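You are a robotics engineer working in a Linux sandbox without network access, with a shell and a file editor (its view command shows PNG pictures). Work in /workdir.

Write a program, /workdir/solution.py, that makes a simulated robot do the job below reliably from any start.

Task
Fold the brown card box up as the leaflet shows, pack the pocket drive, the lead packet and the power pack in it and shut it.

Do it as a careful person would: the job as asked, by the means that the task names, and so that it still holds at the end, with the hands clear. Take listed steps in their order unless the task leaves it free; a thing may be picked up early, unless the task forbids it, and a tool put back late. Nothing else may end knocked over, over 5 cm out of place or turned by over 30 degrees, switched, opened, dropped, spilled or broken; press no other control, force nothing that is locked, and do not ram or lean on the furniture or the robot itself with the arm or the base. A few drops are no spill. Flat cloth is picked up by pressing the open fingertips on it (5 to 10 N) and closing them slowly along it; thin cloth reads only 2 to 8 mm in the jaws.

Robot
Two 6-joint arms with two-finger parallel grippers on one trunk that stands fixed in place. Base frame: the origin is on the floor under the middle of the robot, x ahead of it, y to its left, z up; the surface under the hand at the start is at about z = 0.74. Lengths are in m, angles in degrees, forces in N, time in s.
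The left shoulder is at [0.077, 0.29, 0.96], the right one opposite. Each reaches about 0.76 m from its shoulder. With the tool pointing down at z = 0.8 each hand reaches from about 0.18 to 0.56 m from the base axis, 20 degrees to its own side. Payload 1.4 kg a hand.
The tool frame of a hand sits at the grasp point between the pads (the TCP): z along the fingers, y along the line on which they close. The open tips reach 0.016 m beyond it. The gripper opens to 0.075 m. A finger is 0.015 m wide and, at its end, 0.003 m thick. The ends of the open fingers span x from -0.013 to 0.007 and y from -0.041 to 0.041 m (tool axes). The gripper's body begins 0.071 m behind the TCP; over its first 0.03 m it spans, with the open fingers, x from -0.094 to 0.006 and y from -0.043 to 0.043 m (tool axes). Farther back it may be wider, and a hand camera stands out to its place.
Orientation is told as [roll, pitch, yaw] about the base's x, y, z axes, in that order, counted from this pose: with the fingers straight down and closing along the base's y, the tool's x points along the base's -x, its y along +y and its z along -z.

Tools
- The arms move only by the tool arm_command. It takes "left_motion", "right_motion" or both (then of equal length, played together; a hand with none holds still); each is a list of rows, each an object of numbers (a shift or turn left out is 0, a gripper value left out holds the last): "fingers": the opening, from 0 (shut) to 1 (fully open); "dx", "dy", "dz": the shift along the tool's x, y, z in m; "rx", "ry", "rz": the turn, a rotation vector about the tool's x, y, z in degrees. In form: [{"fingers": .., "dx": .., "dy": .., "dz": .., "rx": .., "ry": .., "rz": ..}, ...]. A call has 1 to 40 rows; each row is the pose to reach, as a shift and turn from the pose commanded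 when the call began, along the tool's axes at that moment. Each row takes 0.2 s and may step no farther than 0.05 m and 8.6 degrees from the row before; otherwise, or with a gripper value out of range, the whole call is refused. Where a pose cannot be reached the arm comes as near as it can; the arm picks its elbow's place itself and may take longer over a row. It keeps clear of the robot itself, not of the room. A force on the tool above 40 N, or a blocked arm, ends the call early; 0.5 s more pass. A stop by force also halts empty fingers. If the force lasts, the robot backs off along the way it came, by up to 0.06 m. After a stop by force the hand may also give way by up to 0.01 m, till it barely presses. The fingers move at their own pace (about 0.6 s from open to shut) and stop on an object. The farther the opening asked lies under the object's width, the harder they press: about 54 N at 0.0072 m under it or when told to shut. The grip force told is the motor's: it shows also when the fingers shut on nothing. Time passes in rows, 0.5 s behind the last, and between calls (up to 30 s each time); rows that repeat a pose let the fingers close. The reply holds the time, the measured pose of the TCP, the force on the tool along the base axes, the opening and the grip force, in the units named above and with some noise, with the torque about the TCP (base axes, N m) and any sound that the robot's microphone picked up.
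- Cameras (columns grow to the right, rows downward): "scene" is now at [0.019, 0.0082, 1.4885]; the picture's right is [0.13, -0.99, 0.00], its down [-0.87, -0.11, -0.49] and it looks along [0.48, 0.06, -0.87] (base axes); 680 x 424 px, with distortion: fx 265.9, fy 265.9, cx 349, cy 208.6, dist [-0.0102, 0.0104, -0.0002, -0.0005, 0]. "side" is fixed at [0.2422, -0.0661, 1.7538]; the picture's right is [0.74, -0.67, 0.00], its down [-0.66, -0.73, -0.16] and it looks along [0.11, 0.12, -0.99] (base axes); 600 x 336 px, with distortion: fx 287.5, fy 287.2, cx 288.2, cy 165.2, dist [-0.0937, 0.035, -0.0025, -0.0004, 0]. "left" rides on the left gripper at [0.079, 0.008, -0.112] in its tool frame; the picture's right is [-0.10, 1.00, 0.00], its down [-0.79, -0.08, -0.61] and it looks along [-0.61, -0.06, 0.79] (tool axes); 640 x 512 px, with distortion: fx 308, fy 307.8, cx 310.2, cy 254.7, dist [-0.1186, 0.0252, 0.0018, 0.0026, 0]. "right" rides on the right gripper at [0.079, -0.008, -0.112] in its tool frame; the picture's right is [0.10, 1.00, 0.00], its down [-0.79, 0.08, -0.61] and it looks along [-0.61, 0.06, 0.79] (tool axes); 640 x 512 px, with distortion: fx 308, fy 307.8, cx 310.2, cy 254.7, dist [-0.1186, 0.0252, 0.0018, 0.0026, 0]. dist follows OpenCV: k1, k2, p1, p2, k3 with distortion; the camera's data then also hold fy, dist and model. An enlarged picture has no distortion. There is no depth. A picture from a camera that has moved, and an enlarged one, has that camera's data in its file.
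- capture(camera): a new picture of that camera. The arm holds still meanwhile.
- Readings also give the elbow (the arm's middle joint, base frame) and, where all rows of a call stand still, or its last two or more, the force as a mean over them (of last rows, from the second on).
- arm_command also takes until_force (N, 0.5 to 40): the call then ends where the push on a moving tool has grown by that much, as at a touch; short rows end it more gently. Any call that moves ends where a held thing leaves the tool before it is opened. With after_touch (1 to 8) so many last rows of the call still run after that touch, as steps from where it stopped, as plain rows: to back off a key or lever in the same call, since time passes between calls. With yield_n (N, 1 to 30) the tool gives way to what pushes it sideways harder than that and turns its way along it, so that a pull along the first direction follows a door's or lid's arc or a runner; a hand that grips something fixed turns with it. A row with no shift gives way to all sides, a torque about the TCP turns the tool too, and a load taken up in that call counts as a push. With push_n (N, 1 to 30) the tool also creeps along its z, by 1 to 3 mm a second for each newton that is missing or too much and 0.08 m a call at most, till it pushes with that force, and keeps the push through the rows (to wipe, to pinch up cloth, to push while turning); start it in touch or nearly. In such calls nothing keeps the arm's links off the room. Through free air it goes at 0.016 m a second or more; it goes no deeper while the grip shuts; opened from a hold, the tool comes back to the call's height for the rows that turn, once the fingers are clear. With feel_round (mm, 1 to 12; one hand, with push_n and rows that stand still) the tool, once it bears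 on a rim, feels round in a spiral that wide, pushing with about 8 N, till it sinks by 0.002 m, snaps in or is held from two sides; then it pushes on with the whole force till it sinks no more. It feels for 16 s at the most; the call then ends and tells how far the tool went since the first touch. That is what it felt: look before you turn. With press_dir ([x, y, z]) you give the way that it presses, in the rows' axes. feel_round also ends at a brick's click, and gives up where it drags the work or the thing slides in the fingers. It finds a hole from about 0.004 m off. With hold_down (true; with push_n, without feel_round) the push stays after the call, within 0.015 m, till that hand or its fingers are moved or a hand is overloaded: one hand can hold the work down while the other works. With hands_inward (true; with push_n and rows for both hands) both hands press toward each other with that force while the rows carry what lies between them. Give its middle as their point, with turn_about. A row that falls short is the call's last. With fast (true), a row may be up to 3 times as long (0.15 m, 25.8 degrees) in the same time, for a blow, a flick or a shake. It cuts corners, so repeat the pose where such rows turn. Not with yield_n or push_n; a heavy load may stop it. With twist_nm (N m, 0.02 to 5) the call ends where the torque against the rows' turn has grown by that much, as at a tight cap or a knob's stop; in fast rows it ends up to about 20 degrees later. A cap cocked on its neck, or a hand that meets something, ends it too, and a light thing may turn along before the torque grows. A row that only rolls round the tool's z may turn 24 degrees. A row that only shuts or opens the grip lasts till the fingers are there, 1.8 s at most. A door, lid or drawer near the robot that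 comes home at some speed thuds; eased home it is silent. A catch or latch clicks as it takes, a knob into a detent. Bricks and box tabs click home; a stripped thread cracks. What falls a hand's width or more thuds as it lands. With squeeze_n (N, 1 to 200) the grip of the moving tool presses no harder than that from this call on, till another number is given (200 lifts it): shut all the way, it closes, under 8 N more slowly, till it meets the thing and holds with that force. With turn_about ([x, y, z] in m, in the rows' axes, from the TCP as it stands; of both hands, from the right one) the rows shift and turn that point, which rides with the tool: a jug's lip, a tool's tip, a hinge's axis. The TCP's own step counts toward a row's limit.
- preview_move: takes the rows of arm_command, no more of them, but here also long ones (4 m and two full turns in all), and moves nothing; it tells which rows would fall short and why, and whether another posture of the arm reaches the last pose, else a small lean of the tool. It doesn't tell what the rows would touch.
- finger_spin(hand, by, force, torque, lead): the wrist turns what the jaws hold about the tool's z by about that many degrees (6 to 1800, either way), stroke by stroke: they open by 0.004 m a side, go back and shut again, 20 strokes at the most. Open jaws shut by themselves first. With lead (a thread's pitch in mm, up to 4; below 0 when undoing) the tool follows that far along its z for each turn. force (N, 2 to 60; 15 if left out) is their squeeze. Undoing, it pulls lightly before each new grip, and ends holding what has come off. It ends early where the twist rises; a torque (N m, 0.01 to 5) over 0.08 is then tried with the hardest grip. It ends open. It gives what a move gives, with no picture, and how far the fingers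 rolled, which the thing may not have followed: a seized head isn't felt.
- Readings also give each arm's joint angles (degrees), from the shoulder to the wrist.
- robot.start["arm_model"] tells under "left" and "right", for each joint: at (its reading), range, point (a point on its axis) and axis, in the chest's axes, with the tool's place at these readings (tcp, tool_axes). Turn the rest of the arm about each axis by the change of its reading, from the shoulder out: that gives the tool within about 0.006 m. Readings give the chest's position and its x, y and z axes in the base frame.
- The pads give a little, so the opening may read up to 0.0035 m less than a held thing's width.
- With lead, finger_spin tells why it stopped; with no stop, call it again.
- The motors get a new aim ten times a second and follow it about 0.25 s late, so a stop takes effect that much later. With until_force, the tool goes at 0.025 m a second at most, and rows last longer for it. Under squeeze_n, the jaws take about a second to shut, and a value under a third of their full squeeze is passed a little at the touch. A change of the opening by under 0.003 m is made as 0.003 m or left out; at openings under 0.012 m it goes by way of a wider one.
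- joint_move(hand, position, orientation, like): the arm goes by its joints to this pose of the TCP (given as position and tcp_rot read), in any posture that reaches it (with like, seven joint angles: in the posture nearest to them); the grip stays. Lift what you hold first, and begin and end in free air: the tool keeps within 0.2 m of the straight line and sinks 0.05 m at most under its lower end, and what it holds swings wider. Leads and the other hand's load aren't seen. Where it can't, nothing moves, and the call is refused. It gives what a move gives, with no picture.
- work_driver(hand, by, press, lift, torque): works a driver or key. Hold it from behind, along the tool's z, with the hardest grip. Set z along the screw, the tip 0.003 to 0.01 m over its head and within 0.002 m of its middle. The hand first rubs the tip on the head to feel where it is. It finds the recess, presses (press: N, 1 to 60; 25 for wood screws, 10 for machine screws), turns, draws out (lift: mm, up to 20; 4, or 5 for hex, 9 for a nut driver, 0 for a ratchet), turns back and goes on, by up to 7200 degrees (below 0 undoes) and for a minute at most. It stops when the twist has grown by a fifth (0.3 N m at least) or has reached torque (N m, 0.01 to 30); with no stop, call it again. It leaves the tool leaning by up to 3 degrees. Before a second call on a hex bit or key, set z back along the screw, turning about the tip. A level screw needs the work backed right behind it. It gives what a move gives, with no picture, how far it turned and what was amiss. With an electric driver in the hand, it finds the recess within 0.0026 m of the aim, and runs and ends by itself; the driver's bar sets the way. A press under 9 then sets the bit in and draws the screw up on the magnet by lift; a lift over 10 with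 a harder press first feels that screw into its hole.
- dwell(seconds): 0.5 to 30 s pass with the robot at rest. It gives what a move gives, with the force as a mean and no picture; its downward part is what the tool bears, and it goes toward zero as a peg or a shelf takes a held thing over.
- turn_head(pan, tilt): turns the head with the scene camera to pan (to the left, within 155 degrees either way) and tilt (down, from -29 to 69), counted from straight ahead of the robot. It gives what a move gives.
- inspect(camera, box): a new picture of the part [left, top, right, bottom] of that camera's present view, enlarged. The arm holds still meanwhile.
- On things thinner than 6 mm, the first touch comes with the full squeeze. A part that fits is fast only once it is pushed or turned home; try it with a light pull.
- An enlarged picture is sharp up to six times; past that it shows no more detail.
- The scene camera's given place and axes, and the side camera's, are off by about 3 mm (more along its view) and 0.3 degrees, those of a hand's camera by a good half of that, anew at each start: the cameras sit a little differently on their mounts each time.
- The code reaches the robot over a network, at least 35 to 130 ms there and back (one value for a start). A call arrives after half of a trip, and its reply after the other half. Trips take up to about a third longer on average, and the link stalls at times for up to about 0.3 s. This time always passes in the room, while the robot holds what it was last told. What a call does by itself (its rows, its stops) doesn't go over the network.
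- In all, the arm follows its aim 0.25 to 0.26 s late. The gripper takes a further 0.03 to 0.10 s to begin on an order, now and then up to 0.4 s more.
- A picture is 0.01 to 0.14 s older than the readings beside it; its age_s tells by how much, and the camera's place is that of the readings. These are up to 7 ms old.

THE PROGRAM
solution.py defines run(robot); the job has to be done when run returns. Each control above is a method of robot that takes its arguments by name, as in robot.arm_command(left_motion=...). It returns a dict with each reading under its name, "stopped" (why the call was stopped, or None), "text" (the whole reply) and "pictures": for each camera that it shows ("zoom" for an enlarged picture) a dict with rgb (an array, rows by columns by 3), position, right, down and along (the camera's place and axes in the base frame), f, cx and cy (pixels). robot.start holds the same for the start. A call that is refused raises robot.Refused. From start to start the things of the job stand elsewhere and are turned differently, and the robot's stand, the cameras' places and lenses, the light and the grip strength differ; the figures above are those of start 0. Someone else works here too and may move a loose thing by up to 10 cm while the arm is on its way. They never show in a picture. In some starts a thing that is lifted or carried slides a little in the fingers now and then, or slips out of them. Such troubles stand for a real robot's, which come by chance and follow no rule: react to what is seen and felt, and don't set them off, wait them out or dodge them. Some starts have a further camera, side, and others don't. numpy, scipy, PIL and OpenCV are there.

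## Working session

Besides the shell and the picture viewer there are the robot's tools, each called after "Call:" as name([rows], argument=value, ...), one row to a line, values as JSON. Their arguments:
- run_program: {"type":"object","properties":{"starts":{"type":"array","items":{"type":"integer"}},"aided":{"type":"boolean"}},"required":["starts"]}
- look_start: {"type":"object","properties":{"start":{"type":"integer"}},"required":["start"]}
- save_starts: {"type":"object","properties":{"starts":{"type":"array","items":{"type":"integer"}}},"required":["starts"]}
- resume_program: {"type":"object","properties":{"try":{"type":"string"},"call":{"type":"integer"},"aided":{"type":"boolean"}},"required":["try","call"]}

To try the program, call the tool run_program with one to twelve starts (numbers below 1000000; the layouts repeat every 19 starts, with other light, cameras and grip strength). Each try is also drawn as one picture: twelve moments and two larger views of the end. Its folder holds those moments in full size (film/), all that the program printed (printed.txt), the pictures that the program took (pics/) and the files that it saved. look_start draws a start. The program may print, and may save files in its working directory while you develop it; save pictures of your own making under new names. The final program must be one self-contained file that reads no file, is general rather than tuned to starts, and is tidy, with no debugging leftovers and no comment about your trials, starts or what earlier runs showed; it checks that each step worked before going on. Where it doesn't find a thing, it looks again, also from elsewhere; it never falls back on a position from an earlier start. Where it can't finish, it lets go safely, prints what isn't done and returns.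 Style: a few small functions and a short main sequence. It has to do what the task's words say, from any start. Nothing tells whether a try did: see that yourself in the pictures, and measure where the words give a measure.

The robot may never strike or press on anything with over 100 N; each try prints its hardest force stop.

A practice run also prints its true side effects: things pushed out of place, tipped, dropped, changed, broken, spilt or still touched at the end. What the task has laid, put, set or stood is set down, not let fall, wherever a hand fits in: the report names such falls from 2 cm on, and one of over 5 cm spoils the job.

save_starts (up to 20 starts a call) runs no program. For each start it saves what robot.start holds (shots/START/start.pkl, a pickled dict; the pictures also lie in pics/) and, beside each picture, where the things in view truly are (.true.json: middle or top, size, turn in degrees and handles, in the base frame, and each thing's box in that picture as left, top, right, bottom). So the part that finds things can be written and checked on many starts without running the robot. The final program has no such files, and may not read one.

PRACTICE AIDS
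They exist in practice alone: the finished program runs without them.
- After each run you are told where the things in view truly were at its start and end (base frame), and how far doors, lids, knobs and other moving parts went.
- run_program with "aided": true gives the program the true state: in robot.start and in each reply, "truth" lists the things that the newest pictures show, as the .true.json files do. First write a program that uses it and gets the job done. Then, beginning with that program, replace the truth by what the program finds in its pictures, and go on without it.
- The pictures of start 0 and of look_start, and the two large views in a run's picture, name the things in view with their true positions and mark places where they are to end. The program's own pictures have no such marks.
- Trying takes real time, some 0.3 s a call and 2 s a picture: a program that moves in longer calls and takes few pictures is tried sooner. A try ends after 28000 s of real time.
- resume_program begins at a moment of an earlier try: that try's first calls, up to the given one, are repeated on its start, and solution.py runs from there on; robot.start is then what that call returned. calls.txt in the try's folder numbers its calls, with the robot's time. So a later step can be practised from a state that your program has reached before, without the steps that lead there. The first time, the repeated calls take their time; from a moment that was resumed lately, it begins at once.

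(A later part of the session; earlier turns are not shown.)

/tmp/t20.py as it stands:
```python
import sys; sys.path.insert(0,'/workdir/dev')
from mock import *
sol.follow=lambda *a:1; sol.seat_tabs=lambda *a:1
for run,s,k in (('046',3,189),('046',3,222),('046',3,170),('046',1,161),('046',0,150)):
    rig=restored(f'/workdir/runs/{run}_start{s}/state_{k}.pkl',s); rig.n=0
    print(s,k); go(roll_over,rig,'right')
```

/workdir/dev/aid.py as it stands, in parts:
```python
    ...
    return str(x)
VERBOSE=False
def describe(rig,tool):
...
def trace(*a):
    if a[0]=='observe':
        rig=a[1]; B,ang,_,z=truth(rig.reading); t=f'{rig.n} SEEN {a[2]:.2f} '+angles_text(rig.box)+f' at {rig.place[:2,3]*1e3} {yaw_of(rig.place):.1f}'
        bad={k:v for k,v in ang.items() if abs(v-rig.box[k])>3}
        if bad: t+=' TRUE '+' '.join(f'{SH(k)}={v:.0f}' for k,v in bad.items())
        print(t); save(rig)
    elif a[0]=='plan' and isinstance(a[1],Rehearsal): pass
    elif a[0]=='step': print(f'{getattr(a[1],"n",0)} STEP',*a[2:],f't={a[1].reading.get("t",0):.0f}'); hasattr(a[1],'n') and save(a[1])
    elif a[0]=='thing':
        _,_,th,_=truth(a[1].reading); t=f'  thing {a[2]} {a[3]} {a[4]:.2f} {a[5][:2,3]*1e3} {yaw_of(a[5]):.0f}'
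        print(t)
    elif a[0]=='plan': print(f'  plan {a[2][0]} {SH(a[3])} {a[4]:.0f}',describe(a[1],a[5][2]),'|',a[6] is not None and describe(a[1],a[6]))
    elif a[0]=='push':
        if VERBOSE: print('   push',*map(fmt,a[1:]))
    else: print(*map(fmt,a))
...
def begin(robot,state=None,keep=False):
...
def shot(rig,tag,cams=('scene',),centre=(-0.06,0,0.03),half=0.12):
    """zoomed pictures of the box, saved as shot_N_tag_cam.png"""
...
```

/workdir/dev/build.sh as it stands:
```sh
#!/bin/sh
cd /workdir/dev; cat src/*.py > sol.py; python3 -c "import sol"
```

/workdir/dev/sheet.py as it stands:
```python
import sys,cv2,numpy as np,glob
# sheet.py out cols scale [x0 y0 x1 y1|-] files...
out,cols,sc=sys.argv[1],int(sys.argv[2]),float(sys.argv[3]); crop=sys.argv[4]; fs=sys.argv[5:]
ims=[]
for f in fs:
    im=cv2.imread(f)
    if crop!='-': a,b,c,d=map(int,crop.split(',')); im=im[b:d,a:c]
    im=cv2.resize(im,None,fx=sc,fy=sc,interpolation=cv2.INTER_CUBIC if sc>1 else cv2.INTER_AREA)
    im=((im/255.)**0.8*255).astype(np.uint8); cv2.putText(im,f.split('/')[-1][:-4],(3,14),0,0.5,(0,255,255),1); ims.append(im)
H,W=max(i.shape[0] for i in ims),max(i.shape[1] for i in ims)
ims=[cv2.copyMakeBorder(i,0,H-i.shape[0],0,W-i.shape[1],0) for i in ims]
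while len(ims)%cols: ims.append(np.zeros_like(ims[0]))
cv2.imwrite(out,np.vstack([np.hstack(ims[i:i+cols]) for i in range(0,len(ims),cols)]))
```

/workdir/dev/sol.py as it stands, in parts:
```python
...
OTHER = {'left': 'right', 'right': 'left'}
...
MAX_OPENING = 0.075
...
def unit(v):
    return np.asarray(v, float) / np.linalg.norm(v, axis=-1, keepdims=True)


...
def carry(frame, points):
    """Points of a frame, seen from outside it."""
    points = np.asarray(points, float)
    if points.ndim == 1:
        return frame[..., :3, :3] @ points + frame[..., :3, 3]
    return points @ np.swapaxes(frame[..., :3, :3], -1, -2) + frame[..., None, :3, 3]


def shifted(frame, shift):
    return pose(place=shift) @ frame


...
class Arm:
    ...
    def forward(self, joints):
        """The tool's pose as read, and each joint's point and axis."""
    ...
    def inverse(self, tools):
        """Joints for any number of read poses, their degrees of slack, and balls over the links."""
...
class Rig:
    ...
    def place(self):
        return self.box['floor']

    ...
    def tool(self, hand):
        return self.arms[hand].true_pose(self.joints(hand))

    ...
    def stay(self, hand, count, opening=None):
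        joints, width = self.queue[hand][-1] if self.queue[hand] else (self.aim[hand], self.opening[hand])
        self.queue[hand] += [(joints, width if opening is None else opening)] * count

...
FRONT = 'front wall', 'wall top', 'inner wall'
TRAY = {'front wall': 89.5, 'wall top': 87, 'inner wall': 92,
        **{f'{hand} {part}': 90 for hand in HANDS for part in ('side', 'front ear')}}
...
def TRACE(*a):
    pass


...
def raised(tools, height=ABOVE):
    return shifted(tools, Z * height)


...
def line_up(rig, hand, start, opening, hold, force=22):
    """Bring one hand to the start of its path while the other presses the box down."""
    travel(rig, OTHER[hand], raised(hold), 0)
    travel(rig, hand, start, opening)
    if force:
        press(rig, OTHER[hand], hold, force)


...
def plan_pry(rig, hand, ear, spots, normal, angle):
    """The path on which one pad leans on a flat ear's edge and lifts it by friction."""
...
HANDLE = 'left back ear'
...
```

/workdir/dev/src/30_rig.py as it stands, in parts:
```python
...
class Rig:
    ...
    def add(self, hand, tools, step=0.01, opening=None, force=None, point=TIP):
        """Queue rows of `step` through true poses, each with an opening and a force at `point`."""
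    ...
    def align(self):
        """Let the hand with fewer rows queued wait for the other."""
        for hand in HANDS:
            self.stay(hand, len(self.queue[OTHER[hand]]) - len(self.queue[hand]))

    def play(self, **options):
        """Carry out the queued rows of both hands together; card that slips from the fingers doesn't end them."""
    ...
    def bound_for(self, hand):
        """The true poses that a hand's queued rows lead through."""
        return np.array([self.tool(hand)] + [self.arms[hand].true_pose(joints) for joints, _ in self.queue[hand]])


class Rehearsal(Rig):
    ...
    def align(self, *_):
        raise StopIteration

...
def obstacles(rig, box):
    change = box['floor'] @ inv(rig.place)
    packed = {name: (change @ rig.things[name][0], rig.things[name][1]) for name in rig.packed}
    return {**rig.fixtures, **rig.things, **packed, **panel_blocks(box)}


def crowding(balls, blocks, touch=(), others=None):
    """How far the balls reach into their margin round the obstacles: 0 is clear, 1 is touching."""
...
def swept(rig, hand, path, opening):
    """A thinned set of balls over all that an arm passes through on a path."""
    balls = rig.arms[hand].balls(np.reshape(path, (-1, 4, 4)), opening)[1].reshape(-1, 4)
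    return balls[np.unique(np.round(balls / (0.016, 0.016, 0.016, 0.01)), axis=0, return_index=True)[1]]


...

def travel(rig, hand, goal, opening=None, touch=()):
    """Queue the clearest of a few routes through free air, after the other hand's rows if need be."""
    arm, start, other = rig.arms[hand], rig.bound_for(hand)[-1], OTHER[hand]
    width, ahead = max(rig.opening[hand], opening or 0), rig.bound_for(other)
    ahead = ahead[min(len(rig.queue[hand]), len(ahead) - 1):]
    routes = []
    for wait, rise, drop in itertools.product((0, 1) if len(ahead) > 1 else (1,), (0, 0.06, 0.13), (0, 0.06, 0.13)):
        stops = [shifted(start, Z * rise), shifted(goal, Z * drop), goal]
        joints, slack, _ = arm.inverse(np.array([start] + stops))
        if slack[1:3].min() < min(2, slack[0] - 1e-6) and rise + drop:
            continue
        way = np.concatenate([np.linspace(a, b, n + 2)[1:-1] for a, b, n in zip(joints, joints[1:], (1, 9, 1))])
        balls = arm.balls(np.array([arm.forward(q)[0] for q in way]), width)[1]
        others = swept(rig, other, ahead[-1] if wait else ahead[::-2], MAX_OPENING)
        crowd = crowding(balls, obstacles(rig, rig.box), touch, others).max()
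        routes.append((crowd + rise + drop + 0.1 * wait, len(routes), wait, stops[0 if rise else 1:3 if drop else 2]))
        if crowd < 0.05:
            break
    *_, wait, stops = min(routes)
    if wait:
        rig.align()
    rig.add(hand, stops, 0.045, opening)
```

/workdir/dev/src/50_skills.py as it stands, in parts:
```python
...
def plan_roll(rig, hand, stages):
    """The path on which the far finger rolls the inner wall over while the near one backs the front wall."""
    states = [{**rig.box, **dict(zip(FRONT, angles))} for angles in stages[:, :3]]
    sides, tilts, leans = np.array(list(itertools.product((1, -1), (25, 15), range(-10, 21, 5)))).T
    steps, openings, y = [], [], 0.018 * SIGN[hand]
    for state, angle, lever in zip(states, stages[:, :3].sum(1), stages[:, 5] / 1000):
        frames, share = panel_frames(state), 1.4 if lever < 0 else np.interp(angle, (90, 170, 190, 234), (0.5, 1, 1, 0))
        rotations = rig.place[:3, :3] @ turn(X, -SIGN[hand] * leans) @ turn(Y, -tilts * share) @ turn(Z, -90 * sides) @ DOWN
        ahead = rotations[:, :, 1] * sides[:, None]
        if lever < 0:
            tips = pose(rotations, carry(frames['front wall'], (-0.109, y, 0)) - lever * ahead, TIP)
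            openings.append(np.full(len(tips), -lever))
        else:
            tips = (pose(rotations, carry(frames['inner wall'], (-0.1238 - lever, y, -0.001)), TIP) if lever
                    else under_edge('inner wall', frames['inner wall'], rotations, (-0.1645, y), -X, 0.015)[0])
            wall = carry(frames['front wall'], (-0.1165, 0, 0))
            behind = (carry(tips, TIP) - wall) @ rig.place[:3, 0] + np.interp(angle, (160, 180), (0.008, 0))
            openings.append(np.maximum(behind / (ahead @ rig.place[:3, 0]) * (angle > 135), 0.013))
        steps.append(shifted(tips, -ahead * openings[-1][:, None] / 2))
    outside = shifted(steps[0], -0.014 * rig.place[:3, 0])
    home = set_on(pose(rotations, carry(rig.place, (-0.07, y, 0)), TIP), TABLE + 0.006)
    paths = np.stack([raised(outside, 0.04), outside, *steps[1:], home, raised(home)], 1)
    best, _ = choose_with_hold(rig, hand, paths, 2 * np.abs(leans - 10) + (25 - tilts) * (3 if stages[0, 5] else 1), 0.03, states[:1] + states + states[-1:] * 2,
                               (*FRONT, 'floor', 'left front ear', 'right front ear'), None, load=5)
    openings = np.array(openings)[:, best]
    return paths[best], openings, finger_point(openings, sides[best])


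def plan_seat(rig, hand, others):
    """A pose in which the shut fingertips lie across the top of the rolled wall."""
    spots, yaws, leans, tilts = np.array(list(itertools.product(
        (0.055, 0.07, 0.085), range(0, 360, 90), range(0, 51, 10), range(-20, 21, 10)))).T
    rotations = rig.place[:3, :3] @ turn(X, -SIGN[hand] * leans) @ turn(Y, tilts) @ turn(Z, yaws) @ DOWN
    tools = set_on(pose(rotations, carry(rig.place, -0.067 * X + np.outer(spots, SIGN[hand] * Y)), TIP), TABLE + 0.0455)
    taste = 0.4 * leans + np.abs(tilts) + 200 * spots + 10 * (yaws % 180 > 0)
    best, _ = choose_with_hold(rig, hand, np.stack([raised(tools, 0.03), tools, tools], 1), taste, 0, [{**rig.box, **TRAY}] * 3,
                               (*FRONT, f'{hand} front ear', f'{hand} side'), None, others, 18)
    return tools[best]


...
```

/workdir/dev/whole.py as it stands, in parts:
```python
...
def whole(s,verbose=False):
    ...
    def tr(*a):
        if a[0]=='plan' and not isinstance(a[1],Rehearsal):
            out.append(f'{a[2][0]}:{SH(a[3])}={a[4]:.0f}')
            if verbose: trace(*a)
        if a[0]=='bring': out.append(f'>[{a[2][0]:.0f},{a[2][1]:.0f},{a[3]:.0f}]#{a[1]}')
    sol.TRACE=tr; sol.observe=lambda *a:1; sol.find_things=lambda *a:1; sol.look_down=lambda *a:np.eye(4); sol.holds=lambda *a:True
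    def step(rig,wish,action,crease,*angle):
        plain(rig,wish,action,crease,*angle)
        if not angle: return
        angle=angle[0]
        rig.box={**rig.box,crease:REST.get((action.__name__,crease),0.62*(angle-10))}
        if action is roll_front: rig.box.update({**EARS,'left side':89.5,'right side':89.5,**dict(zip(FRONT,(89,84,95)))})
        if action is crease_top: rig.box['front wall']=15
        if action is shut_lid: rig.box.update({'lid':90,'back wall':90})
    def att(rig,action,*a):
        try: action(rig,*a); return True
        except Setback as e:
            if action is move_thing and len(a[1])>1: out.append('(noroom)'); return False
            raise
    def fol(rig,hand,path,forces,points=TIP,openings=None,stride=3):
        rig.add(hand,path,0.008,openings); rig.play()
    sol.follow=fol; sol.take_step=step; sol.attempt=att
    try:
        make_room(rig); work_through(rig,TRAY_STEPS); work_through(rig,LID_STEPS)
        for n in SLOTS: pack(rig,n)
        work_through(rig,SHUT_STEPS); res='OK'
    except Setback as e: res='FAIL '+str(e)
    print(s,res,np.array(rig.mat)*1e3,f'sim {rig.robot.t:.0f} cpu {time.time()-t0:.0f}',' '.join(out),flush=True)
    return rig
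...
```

Call:
resume_program(try="046_start3", call=170, aided=true)

```text
start 3: the program ran to its end; ended at 500 s after 21 calls; force stops 1, the hardest at 45 N; side effects: none; picture: runs/054_start3/film.png
truly, at the start (base frame, m): brown card box middle [0.48, -0.101, 0.741], turned -102.0 degrees; pocket drive middle [0.373, -0.311, 0.748], turned -56.0 degrees; brown card box inside top [0.481, -0.101, 0.743], turned -102.0 degrees; lead packet middle [0.541, -0.316, 0.751], turned -178.0 degrees; power pack middle [0.539, 0.113, 0.753], turned -101.0 degrees; brown card box inner wall middle [0.338, -0.07, 0.741], turned to 0.0 degrees (shut 90.0, open 0.0); brown card box right front ear middle [0.359, -0.195, 0.741], turned to -0.0 degrees (shut 90.0, open 0.0); brown card box wall top middle [0.362, -0.075, 0.741], turned to -0.0 degrees (shut 90.0, open 0.0); brown card box front wall middle [0.386, -0.08, 0.741], turned to -0.0 degrees (shut 90.0, open 0.0); brown card box left front ear middle [0.409, 0.035, 0.741], turned to -0.0 degrees (shut 90.0, open 0.0); brown card box right side middle [0.455, -0.216, 0.741], turned to 0.0 degrees (shut 90.0, open 0.0); brown card box left side middle [0.505, 0.015, 0.741], turned to 0.0 degrees (shut 90.0, open 0.0); blue usb plug middle [0.35, 0.228, 0.744], turned -90.0 degrees; brown card box right back ear middle [0.548, -0.236, 0.741], turned to 0.0 degrees (shut 90.0, open 0.0); red usb plug middle [0.35, 0.27, 0.744], turned -90.0 degrees; blue usb lead middle [0.505, 0.215, 0.743]
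truly, at the end (base frame, m): brown card box middle [0.439, -0.14, 0.742], turned -33.0 degrees; pocket drive middle [0.482, -0.344, 0.748], turned -1.0 degrees; brown card box inside top [0.44, -0.139, 0.743], turned -33.0 degrees; lead packet middle [0.603, -0.341, 0.751], turned 180.0 degrees; power pack middle [0.339, 0.145, 0.753], turned -180.0 degrees; brown card box wall top middle [0.401, -0.2, 0.785], turned to 75.4 degrees (shut 90.0, open 0.0); red usb plug middle [0.35, 0.27, 0.744], turned -90.0 degrees; brown card box left front ear middle [0.342, -0.162, 0.764], turned to 89.9 degrees (shut 90.0, open 0.0); blue usb plug middle [0.35, 0.228, 0.744], turned -90.0 degrees; brown card box front wall middle [0.399, -0.203, 0.763], turned to 89.5 degrees (shut 90.0, open 0.0); brown card box inner wall middle [0.403, -0.197, 0.765], turned to 103.3 degrees (shut 90.0, open 0.0); brown card box right front ear middle [0.46, -0.238, 0.764], turned to 89.5 degrees (shut 90.0, open 0.0); usb hub middle [0.423, 0.4, 0.764], turned -90.0 degrees; brown card box left side middle [0.357, -0.088, 0.763], turned to 88.1 degrees (shut 90.0, open 0.0); red usb lead middle [0.505, 0.257, 0.743]; brown card box right side middle [0.521, -0.192, 0.763], turned to 88.4 degrees (shut 90.0, open 0.0)
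truly, parts that move: brown card box inner wall turns from 90 (shut) to 0 (open) degrees: 0 at the start, 0 to 110.2 on the way, 103.3 at the end; brown card box right front ear turns from 90 (shut) to 0 (open) degrees: -0 at the start, -27.9 to 133.8 on the way, 89.5 at the end; brown card box wall top turns from 90 (shut) to 0 (open) degrees: -0 at the start, -0 to 97.8 on the way, 75.4 at the end; brown card box front wall turns from 90 (shut) to 0 (open) degrees: -0 at the start, -0 to 89.9 on the way, 89.5 at the end; brown card box left front ear turns from 90 (shut) to 0 (open) degrees: -0 at the start, -0 to 155.4 on the way, 89.9 at the end; brown card box right side turns from 90 (shut) to 0 (open) degrees: 0 at the start, 0 to 146.1 on the way, 88.4 at the end; brown card box left side turns from 90 (shut) to 0 (open) degrees: 0 at the start, -8 to 92.2 on the way, 88.1 at the end; brown card box right back ear turns from 90 (shut) to 0 (open) degrees: 0 at the start, -27.9 to 153.5 on the way, 85.7 at the end
  plan r fw 20 up -22,-9 cam 0,100 tip -144,-18,44 | False
  plan l lbe 19 up 0,52 cam 0,85 tip 71,81,32 | False
  plan l fw 48 up 17,75 cam 98,-13 tip -67,70,48 | False
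rolled 8.6 0
184 r fw=89.9 wt=69.9 iw=110.2 w=2.5 g=24.4 tip [70.7 62.1  9.3] up [-0.2  7. ] box [-0.8  1.8] 0 clicks 0
stop stopped in row 27 (left hand): the force on the tool passed its limit at 45 N (the readings are from after the stop) (hand on the other arm); the commanded pose is now the measured one [[0.8, -1.1, 0.8], [2.0, -1.1, 3.9]] {'stopped in row 27 (left hand)': 'the force on the tool passed its limit at 45 N (the readings are from after the stop) (hand on the other arm); the commanded pose is now the measured one'}
Setback: a hand was stopped: stopped in row 27 (left hand): the force on the tool passed its limit at 45 N (the readings are from after the stop) (hand on the other arm); the commanded pose is now the measured one
191 SEEN 0.86 fw=89 iw=97 lbe=91 lfe=91 ls=87 rbe=85 rfe=92 rs=88 wt=80 at [ 442.5 -140. ] 57.5 TRUE wt=75 iw=103
```

```bash
cd /workdir && python - <<'E'
p='dev/src/30_rig.py'; s=open(p).read()
a=s.index("def travel(")
s=s[:a]+'''def travel(rig, hand, goal, opening=None):
    """Queue the clearest of a few routes through free air, after the other hand's rows if need be."""
    arm, start, other = rig.arms[hand], rig.bound_for(hand)[-1], OTHER[hand]
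    width, ahead = max(rig.opening[hand], opening or 0), rig.bound_for(other)
    ahead = ahead[min(len(rig.queue[hand]), len(ahead) - 1):]
    others = swept(rig, other, ahead[::-2], MAX_OPENING), swept(rig, other, ahead[-1], MAX_OPENING)
    blocks, away, routes = obstacles(rig, rig.box), unit((goal - ahead[-1])[:3, 3] * (1, 1, 0)), []
    for aside, wait, rise, drop in itertools.product((0, 0.06, 0.12), range(len(ahead) < 2, 2), *[(0, 0.06, 0.13)] * 2):
        stops = [shifted(start, Z * rise + away * aside * (rise > 0)), shifted(goal, Z * drop + away * aside), goal]
        joints, slack, _ = arm.inverse(np.array([start] + stops))
        if slack[1:3].min() < min(2, slack[0] - 1e-6) and rise + drop + aside:
            continue
        way = np.concatenate([np.linspace(a, b, n + 2)[1:-1] for a, b, n in zip(joints, joints[1:], (2, 12, 2))])
        balls = arm.balls(np.array([arm.forward(q)[0] for q in way]), width)[1]
        crowd = np.maximum(crowding(balls, blocks), 1.2 * crowding(balls, {}, others=others[wait])).max()
        routes.append((crowd + rise + drop + aside + 0.1 * wait, len(routes), crowd, wait, stops[0 if rise else 1:]))
        if crowd < 0.05 or aside and min(routes)[2] < 0.5:
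            break
    *_, crowd, wait, stops = min(routes)
    TRACE('route', hand, crowd)
    if wait:
        rig.align()
    rig.add(hand, stops, 0.045, opening)

'''
open(p,'w').write(s)
p='dev/aid.py'; s=open(p).read()
s=s.replace("""    elif a[0]=='push':
        if VERBOSE""","""    elif a[0]=='route':
        if a[2]>0.8: print('  ROUTE',a[1],f'{a[2]:.2f}')
    elif a[0]=='push':
        if VERBOSE""")
open(p,'w').write(s)
p='dev/whole.py'; s=open(p).read()
s=s.replace("""        if a[0]=='bring': out""","""        if a[0]=='route' and a[2]>0.7: out.append(f'!{a[1][0]}{a[2]:.1f}')
        if a[0]=='bring': out""").replace("sol.follow=fol;","sol.follow=fol; sol.seat_tabs=lambda rig,hand,seat:(travel(rig,OTHER[hand],raised(seat,0.03),0),rig.add(OTHER[hand],seat),rig.play());").replace("**dict(zip(FRONT,(89,84,95)))","**TRAY")
open(p,'w').write(s)
E
sh dev/build.sh; sed -i 's/sol.seat_tabs=lambda \*a:1/sol.seat_tabs=lambda rig,hand,seat:(travel(rig,OTHER[hand],raised(seat,0.03),0),rig.add(OTHER[hand],seat),rig.play())/' /tmp/t20.py; sed -i 's/if a\[2\]>0.8: print/if a[2]>ROUTE: print/; s/^VERBOSE=False/VERBOSE=False; ROUTE=0.8/' dev/aid.py; sed -i 's/^from mock import \*/from mock import *; import aid; aid.ROUTE=0.3/' /tmp/t20.py; OMP_NUM_THREADS=1 python /tmp/t20.py | grep -v 'plan'; (OMP_NUM_THREADS=1 python dev/whole.py 0,1,2 & OMP_NUM_THREADS=1 python dev/whole.py 3,13,7; wait)
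```

```text
3 189
rolled 0.00 0
  ROUTE left 0.91
      sim 33s cpu 0.6
3 222
rolled 0.00 0
  ROUTE left 0.91
      sim 33s cpu 0.6
3 170
rolled 0.00 0
  ROUTE left 0.91
      sim 37s cpu 0.6
1 161
rolled 0.00 0
  ROUTE left 0.39
      sim 35s cpu 0.6
0 150
rolled 0.00 0
      sim 36s cpu 0.6
3 OK [ 296.7  800.  -347.   149. ] sim 577 cpu 62 r:lp=20 l:pp=25 r:pd=6 l:lbe=27 l:lbe=48 >[417,-89,4]#3 r:lbe=21 l:lbe=57 r:rs=39 r:rbe=37 r:rfe=36 l:lbe=44 l:lfe=23 >[417,-139,53]#1 l:lbe=10 l:lbe=41 r:iw=46 r:fw=19 l:lbe=21 l:fw=48 !l0.9 >[357,-100,20]#1 l:ls=0 r:rs=39 l:lw=87 r:rw=104 >[357,-160,53]#2 r:ls=0 l:flap=50 >[385,-100,48]#1 l:ls=0 l:lid=16 r:lp=25 r:pd=13 r:pp=50 l:lid=43
0 OK [ 181.2  698.  -249.   229. ] sim 530 cpu 71 r:lp=18 r:pd=3 l:lbe=9 l:lbe=38 l:lbe=44 r:rs=37 r:rbe=25 r:rfe=55 l:lbe=39 l:lfe=27 >[385,-29,40]#1 l:lbe=1 l:lbe=44 r:iw=71 r:fw=19 l:lbe=16 l:fw=53 >[280,-64,20]#1 l:ls=0 r:rs=37 l:lw=68 r:rw=91 >[275,-94,53]#2 r:rs=0 l:flap=57 >[385,-34,48]#1 r:rs=5 l:lid=19 r:lp=17 r:pd=13 l:pp=30 l:lid=43
13 OK [ 236.9  745.  -154.   348. ] sim 581 cpu 63 r:lp=35 l:pp=40 r:pd=8 l:pp=0 l:lbe=8 l:lbe=33 l:lbe=32 r:rs=42 r:rbe=51 r:rfe=21 l:lbe=43 l:lfe=32 >[385,67,53]#1 l:lbe=1 l:lbe=48 r:iw=38 r:fw=0 l:lbe=34 l:fw=56 >[297,-21,20]#1 l:ls=0 r:rs=37 l:lw=76 >[297,39,20]#13 l:ls=0 r:rw=84 >[300,-51,53]#2 r:rs=0 l:flap=56 >[385,39,48]#1 l:ls=0 l:lid=19 r:lp=21 r:pd=13 l:pp=27 l:lid=35
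1 OK [ 137.7  640.  -246.   252. ] sim 563 cpu 81 r:lp=26 l:pp=25 r:pd=3 l:lbe=0 l:lbe=32 l:lbe=27 r:rs=44 r:rbe=24 >[325,3,4]#2 l:lbe=1 r:rfe=45 l:lbe=40 l:lfe=55 >[345,-17,53]#3 l:lbe=1 l:lbe=56 r:iw=67 r:fw=19 l:lbe=18 l:fw=55 >[280,-59,20]#1 l:ls=0 r:rs=38 l:lw=78 >[255,-29,20]#12 r:rs=0 r:rw=83 >[300,-89,53]#1 r:rs=0 l:flap=52 >[385,-29,48]#1 r:ls=1 l:lid=44 r:lp=25 r:pd=13 l:pp=27 l:lid=42
7 OK [ 239.1  745.  -295.   169. ] sim 550 cpu 57 r:lp=21 l:pp=15 r:pd=9 l:lbe=0 l:lbe=28 >[385,-57,4]#1 l:lbe=1 l:lbe=40 r:rs=41 r:rbe=32 r:rfe=30 l:lbe=42 l:lfe=27 >[385,-77,40]#1 l:lbe=1 l:lbe=40 r:iw=72 r:fw=23 l:lbe=16 l:fw=55 >[299,-85,20]#1 l:ls=0 r:rs=37 l:lw=82 r:rw=88 >[300,-115,53]#1 r:rs=0 l:flap=50 >[385,-85,48]#1 r:rs=0 l:lid=16 r:lp=17 r:pd=13 l:pp=37 l:lid=43
rss 231.788
2 OK [ 139.3  636.  -297.   199. ] sim 534 cpu 86 r:pd=23 r:lp=10 l:lbe=0 l:lbe=26 l:lbe=28 r:rs=41 r:rbe=25 r:rfe=71 l:lbe=40 l:lfe=66 >[341,-64,40]#2 l:lbe=1 l:lbe=50 >[366,-94,53]#3 l:lbe=1 r:iw=55 r:fw=19 l:lbe=16 l:fw=56 >[280,-80,20]#1 l:ls=0 r:rs=34 l:lw=75 r:rw=97 >[275,-110,53]#2 r:rs=0 l:flap=50 >[381,-50,48]#1 r:rs=5 l:lid=47 r:lp=13 r:pd=25 l:pp=24 l:lid=57
rss 204.62
```

```bash
cd /workdir && sed -i 's/\[\], \[\], 0.018 \* SIGN\[hand\]/[], [], 0.035 * SIGN[hand]/; s/(0.055, 0.07, 0.085), range(0, 360, 90)/(0.04, 0.055, 0.07, 0.085), range(0, 360, 90)/; s/taste = 0.4 \* leans + np.abs(tilts) + 200 \* spots/taste = 0.8 * leans + np.abs(tilts) + 100 * spots/' dev/src/50_skills.py; sh dev/build.sh; OMP_NUM_THREADS=1 python /tmp/t20.py | grep -v 'lbe\|rolled'
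```

```text
3 189
  plan r fw 30 up -57,7 cam 0,100 tip -60,-33,53 | False
  plan l fw 69 up 34,60 cam -94,22 tip -67,85,48 | False
  ROUTE left 0.40
      sim 32s cpu 0.6
3 222
  plan r fw 28 up -57,0 cam 0,100 tip -66,-35,50 | False
  plan l fw 55 up 34,47 cam -94,17 tip -67,85,48 | False
      sim 32s cpu 0.6
3 170
  plan r fw 20 up -22,0 cam 0,100 tip -144,-35,44 | False
  plan l fw 58 up 0,50 cam 100,0 tip -67,85,46 | False
  ROUTE left 0.49
      sim 36s cpu 0.6
1 161
  plan r fw 21 up -22,0 cam 0,100 tip -144,-35,44 | False
  plan l fw 55 up 17,49 cam -98,9 tip -67,85,47 | False
  ROUTE left 0.50
      sim 35s cpu 0.6
0 150
  plan r fw 22 up -22,0 cam 0,100 tip -144,-35,44 | False
  plan l fw 55 up 17,49 cam -98,9 tip -67,85,47 | False
  ROUTE left 0.50
      sim 36s cpu 0.6
```

```bash
cd /workdir && sed -i 's/\[\], \[\], 0.035 \* SIGN\[hand\]/[], [], 0.028 * SIGN[hand]/' dev/src/50_skills.py; sh dev/build.sh; OMP_NUM_THREADS=1 python /tmp/t20.py | grep -v 'lbe\|rolled'
```

```text
3 189
  plan r fw 20 up -57,0 cam 0,100 tip -60,-28,53 | False
  plan l fw 62 up 34,60 cam -94,22 tip -67,85,48 | False
  ROUTE left 0.31
      sim 32s cpu 0.6
3 222
  plan r fw 20 up -57,0 cam 0,100 tip -66,-28,50 | False
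  plan l fw 61 up 34,60 cam -94,22 tip -67,85,48 | False
      sim 32s cpu 0.6
3 170
  plan r fw 12 up -22,-9 cam 0,100 tip -144,-28,44 | False
  plan l fw 42 up 0,50 cam 100,0 tip -67,85,46 | False
  ROUTE left 0.50
      sim 37s cpu 0.6
1 161
  plan r fw 12 up -22,-9 cam 0,100 tip -144,-28,44 | False
  plan l fw 45 up 17,49 cam -98,9 tip -67,85,47 | False
      sim 36s cpu 0.6
0 150
  plan r fw 16 up -22,-9 cam 0,100 tip -144,-28,44 | False
  plan l fw 45 up 17,49 cam -98,9 tip -67,85,47 | False
      sim 36s cpu 0.6
```

Call:
resume_program(try="046_start3", call=170, aided=true)

```text
start 3: the program ran to its end; ended at 515 s after 22 calls; force stops 0; side effects: none; picture: runs/055_start3/film.png
truly, at the start (base frame, m): brown card box middle [0.48, -0.101, 0.741], turned -102.0 degrees; pocket drive middle [0.373, -0.311, 0.748], turned -56.0 degrees; brown card box inside top [0.481, -0.101, 0.743], turned -102.0 degrees; lead packet middle [0.541, -0.316, 0.751], turned -178.0 degrees; power pack middle [0.539, 0.113, 0.753], turned -101.0 degrees; brown card box inner wall middle [0.338, -0.07, 0.741], turned to 0.0 degrees (shut 90.0, open 0.0); brown card box right front ear middle [0.359, -0.195, 0.741], turned to -0.0 degrees (shut 90.0, open 0.0); brown card box wall top middle [0.362, -0.075, 0.741], turned to -0.0 degrees (shut 90.0, open 0.0); brown card box front wall middle [0.386, -0.08, 0.741], turned to -0.0 degrees (shut 90.0, open 0.0); brown card box left front ear middle [0.409, 0.035, 0.741], turned to -0.0 degrees (shut 90.0, open 0.0); brown card box right side middle [0.455, -0.216, 0.741], turned to 0.0 degrees (shut 90.0, open 0.0); brown card box left side middle [0.505, 0.015, 0.741], turned to 0.0 degrees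 (shut 90.0, open 0.0); blue usb plug middle [0.35, 0.228, 0.744], turned -90.0 degrees; brown card box right back ear middle [0.548, -0.236, 0.741], turned to 0.0 degrees (shut 90.0, open 0.0); red usb plug middle [0.35, 0.27, 0.744], turned -90.0 degrees; blue usb lead middle [0.505, 0.215, 0.743]
truly, at the end (base frame, m): brown card box middle [0.418, -0.129, 0.742], turned -34.0 degrees; pocket drive middle [0.482, -0.344, 0.748], turned -1.0 degrees; brown card box inside top [0.419, -0.127, 0.743], turned -34.0 degrees; lead packet middle [0.603, -0.341, 0.751], turned 180.0 degrees; power pack middle [0.339, 0.145, 0.753], turned -180.0 degrees; brown card box wall top middle [0.379, -0.188, 0.785], turned to 89.8 degrees (shut 90.0, open 0.0); red usb plug middle [0.35, 0.27, 0.744], turned -90.0 degrees; brown card box front wall middle [0.377, -0.191, 0.763], turned to 89.3 degrees (shut 90.0, open 0.0); brown card box inner wall middle [0.381, -0.185, 0.763], turned to 89.3 degrees (shut 90.0, open 0.0); blue usb plug middle [0.35, 0.228, 0.744], turned -90.0 degrees; brown card box left front ear middle [0.321, -0.149, 0.763], turned to 89.5 degrees (shut 90.0, open 0.0); brown card box right front ear middle [0.437, -0.226, 0.763], turned to 89.5 degrees (shut 90.0, open 0.0); usb hub middle [0.423, 0.4, 0.764], turned -90.0 degrees; brown card box left side middle [0.337, -0.075, 0.763], turned to 89.1 degrees (shut 90.0, open 0.0); brown card box right side middle [0.499, -0.182, 0.763], turned to 89.1 degrees (shut 90.0, open 0.0); red usb lead middle [0.505, 0.257, 0.743]
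truly, parts that move: brown card box inner wall turns from 90 (shut) to 0 (open) degrees: 0 at the start, 0 to 110.1 on the way, 89.3 at the end; brown card box right front ear turns from 90 (shut) to 0 (open) degrees: -0 at the start, -0 to 108 on the way, 89.5 at the end; brown card box wall top turns from 90 (shut) to 0 (open) degrees: -0 at the start, -0 to 98 on the way, 89.8 at the end; brown card box front wall turns from 90 (shut) to 0 (open) degrees: -0 at the start, -0 to 89.9 on the way, 89.3 at the end; brown card box left front ear turns from 90 (shut) to 0 (open) degrees: -0 at the start, -0 to 89.7 on the way, 89.5 at the end; brown card box right side turns from 90 (shut) to 0 (open) degrees: 0 at the start, 0 to 90 on the way, 89.1 at the end; brown card box left side turns from 90 (shut) to 0 (open) degrees: 0 at the start, 0 to 92.2 on the way, 89.1 at the end; brown card box right back ear turns from 90 (shut) to 0 (open) degrees: 0 at the start, 0 to 85.7 on the way, 85.7 at the end
  plan r fw 12 up -22,-9 cam 0,100 tip -144,-28,44 | False
  plan l lbe 19 up 0,52 cam 0,85 tip 71,81,32 | False
  plan l fw 42 up 0,50 cam 100,0 tip -67,85,46 | False
rolled 8.6 0
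184 r fw=89.9 wt=70.1 iw=110.1 w=2.5 g=23.9 tip [70.8 61.7  9.5] up [-0.3  7.2] box [-0.8  1.8] 0 clicks 0
    186 heard: click, click
rolled 16.6 1
187 r fw=89.4 wt=81.0 iw=98.0 w=0.0 g=41.5 tip [-65.3  89.7  41.5] up [ 0.2 27.4] box [-1.3  2.7] 0 clicks 1
192 SEEN 0.85 fw=87 iw=94 lbe=91 lfe=94 ls=88 rbe=86 rfe=96 rs=88 rw=3 wt=82 at [ 421.9 -129.5] 56.4 TRUE wt=90 iw=89 lfe=90 rfe=90
```

```bash
cd /workdir
cat > solution.py <<'E'
import os; os.environ['OMP_NUM_THREADS']='1'
import sys; sys.path.insert(0,'/workdir/dev')
from aid import *
import aid
def run(robot):
    rig=begin(robot,'/workdir/runs/046_start13/state_63.pkl',keep=True)
    hand='left'; ear=HANDLE; push=7; lift=1.5
    path, hold, point, outward, upward = plan_pry(rig, hand, ear, [(0.111, 0.1328)], (0.46, 0.89), 65)
    def look(tag,k):
        rig.play(); lag=(carry(rig.tool(hand),point)-carry(path[k],point))@rig.place[:3,:3]
        print(tag,'off',lag*1e3,'out',round(lag[:2]@(.46,.89)*1e3,1),'F',np.array(rig.reading['left_contact_force'])@rig.place[:3,:3],'w',rig.reading['left_width'])
        shot(rig,tag,('left',),centre=(0.111,0.1328,0),half=0.025)
    line_up(rig, hand, path[0], 0.04, hold)
    rig.add(hand, path[1], 0.02); look('above',1)
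    rig.add(hand, path[2], 0.008, point=point,force=-3*Z); look('down',2)
    rig.add(hand, path[3], 0.008, point=point,force=-3 * outward[3] - 4 * Z); look('touch',3)
    rig.add(hand, path[3], 0.008, point=point,force=-push * outward[3] - 4 * Z); rig.stay(hand,2); look('push',3)
    share = np.minimum(np.linspace(0, 2.5, 7)[1:], 1)[:, None]; F=-push * outward[4:] + lift * share * upward[4:]
    for k in (4,5,6):
        rig.add(hand, path[k], 0.006, point=point, force=F[k-4]); look(f'up{k}',k)
E
```

```text
(no output)
```

Call:
resume_program(try="046_start13", call=63, aided=true)

```text
start 13: the program ran to its end; ended at 138 s after 14 calls; force stops 0; side effects: kit box is still touched; picture: runs/056_start13/film.png
truly, at the start (base frame, m): brown card box middle [0.417, 0.084, 0.741], turned -81.0 degrees; pocket drive middle [0.426, -0.117, 0.748], turned 98.0 degrees; brown card box inside top [0.419, 0.084, 0.743], turned -81.0 degrees; lead packet middle [0.612, -0.09, 0.751], turned -21.0 degrees; power pack middle [0.603, 0.322, 0.753], turned 16.0 degrees; brown card box right front ear middle [0.338, -0.048, 0.741], turned to -0.0 degrees (shut 90.0, open 0.0); brown card box left front ear middle [0.302, 0.186, 0.741], turned to -0.0 degrees (shut 90.0, open 0.0); brown card box front wall middle [0.322, 0.069, 0.741], turned to -0.0 degrees (shut 90.0, open 0.0); brown card box wall top middle [0.298, 0.065, 0.741], turned to -0.0 degrees (shut 90.0, open 0.0); brown card box inner wall middle [0.273, 0.062, 0.741], turned to 0.0 degrees (shut 90.0, open 0.0); brown card box left side middle [0.399, 0.201, 0.741], turned to 0.0 degrees (shut 90.0, open 0.0); brown card box right side middle [0.435, -0.033, 0.741],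 turned to 0.0 degrees (shut 90.0, open 0.0); brown card box left back ear middle [0.493, 0.215, 0.741], turned to 0.0 degrees (shut 90.0, open 0.0); brown card box back wall middle [0.512, 0.098, 0.741], turned to -0.0 degrees (shut 90.0, open 0.0); brown card box right back ear middle [0.529, -0.018, 0.741], turned to 0.0 degrees (shut 90.0, open 0.0); blue usb plug middle [0.3, 0.428, 0.744], turned -90.0 degrees
truly, at the end (base frame, m): brown card box middle [0.417, 0.084, 0.741], turned -81.0 degrees; pocket drive middle [0.451, -0.144, 0.748], turned 179.0 degrees; brown card box inside top [0.419, 0.084, 0.743], turned -81.0 degrees; lead packet middle [0.567, -0.143, 0.751], turned -1.0 degrees; power pack middle [0.298, 0.348, 0.753], turned 0.0 degrees; brown card box left back ear middle [0.493, 0.215, 0.742], turned to -0.1 degrees (shut 90.0, open 0.0); brown card box front wall middle [0.322, 0.069, 0.741], turned to -0.0 degrees (shut 90.0, open 0.0); brown card box left side middle [0.399, 0.2, 0.742], turned to 1.0 degrees (shut 90.0, open 0.0); brown card box back wall middle [0.512, 0.098, 0.741], turned to 0.0 degrees (shut 90.0, open 0.0); brown card box left lid wing middle [0.587, 0.219, 0.741], turned to 0.0 degrees (shut 90.0, open 0.0); brown card box wall top middle [0.298, 0.065, 0.741], turned to -0.0 degrees (shut 90.0, open 0.0); brown card box right side middle [0.435, -0.033, 0.741], turned to 0.0 degrees (shut 90.0, open 0.0); brown card box inner wall middle [0.273, 0.062, 0.741], turned to -0.0 degrees (shut 90.0, open 0.0); brown card box left front ear middle [0.302, 0.186, 0.742], turned to 0.0 degrees (shut 90.0, open 0.0); brown card box right front ear middle [0.338, -0.048, 0.742], turned to -0.0 degrees (shut 90.0, open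 0.0); brown card box lid middle [0.601, 0.112, 0.741], turned to -0.0 degrees (shut 90.0, open 0.0)
truly, parts that move: brown card box right front ear turns from 90 (shut) to 0 (open) degrees: -0 at the start, -0 to -0 on the way, -0 at the end; brown card box left front ear turns from 90 (shut) to 0 (open) degrees: -0 at the start, -0 to -0 on the way, 0 at the end; brown card box front wall turns from 90 (shut) to 0 (open) degrees: -0 at the start, -0 to -0 on the way, -0 at the end; brown card box wall top turns from 90 (shut) to 0 (open) degrees: -0 at the start, -0 to -0 on the way, -0 at the end; brown card box inner wall turns from 90 (shut) to 0 (open) degrees: 0 at the start, 0 to 0 on the way, -0 at the end; brown card box left side turns from 90 (shut) to 0 (open) degrees: 0 at the start, 0 to 1.3 on the way, 1 at the end; brown card box right side turns from 90 (shut) to 0 (open) degrees: 0 at the start, 0 to 0 on the way, 0 at the end; brown card box left back ear turns from 90 (shut) to 0 (open) degrees: 0 at the start, -0.1 to 3.1 on the way, -0.1 at the end
  plan l lbe 8 up 4,27 cam -90,44 tip 107,119,5 | up -17,3 cam 65,-75 tip 0,0,3
above off [ 0.4 -1.4  0.2] out -1.0 F [ 1.8 -0.4  1.4] w 0.0406
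65 above: TRUE  box [0.8 3.4] 0
down off [0.4 0.9 0.6] out 1.0 F [ 4.3 -0.7  5.9] w 0.0406
67 down: TRUE  box [0.8 3.4] 0
touch off [-0.1  0.6  0.6] out 0.5 F [1.6 3.4 5.8] w 0.041
69 touch: TRUE  box [0.8 3.4] 0
push off [-3.2 -3.2  0.8] out -4.3 F [6.5 4.7 5.4] w 0.0411
71 push: TRUE  box [0.8 3.4] 0
up4 off [-2.5 -3.5 -2.3] out -4.3 F [ 2.4  4.2 -1.1] w 0.0413
73 up4: TRUE lbe=3 box [0.8 3.4] 0
up5 off [ -8.4 -11.8   0.8] out -14.3 F [-5.9  1.   1.3] w 0.0406
75 up5: TRUE  box [0.8 3.4] 0
up6 off [-16.6 -18.    2.3] out -23.7 F [ 3.7 -0.4 -1. ] w 0.0406
77 up6: TRUE  box [0.8 3.4] 0
```

```bash
cd /workdir && python dev/sheet.py /tmp/s.png 3 0.66 - runs/056_start13/shot_{067,069,071,073,075}*; grep -h -A1 'plan l lbe' runs/0[2-4]*/printed.txt | grep -B1 'lbe=1[0-9] \|lbe=[5-9] \|lbe=2[0-9] ' | grep -A1 plan | cut -c1-150 | head -30
```

```text
  plan l lbe 9 up -12,34 cam -89,38 tip 109,118,6 | up 0,0 cam -64,77 tip 0,0,2
80 SEEN 0.95 lbe=16 rbe=89 at [367.2   3.7] -10.2
--
  plan l lbe 4 up 12,23 cam -89,46 tip 104,120,4 | up 0,0 cam -48,88 tip 0,0,2
48 SEEN 0.96 lbe=19 at [305.9 -31.2] 1.4
--
  plan l lbe 9 up -12,34 cam -89,38 tip 109,118,6 | up 0,0 cam -72,70 tip 0,0,2
62 SEEN 0.97 lbe=15 at [367.   21.1] -15.9
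--
  plan l lbe 0 up 12,23 cam -89,46 tip 104,120,5 | up 0,0 cam -87,49 tip 0,0,2
62 SEEN 0.79 bw=-3 lbe=17 ls=-4 lw=-4 lid=3 rs=-3 at [315.1  40.8] -10.8 TRUE ls=1 lbe=21
--
  plan l lbe 8 up 4,27 cam -90,44 tip 107,119,6 | up -17,3 cam -65,75 tip 0,0,3
87 SEEN 0.80 flap=-3 fw=3 iw=-5 lbe=5 ls=3 rs=3 wt=-3 at [416.8  79.5] 8.9 TRUE iw=-0
--
  plan l lbe 27 up -54,49 cam -71,16 tip 108,119,9 | up 0,0 cam -38,93 tip 0,0,2
67 SEEN 0.95 lbe=20 at [ 483.  -101.7] -12.3
```

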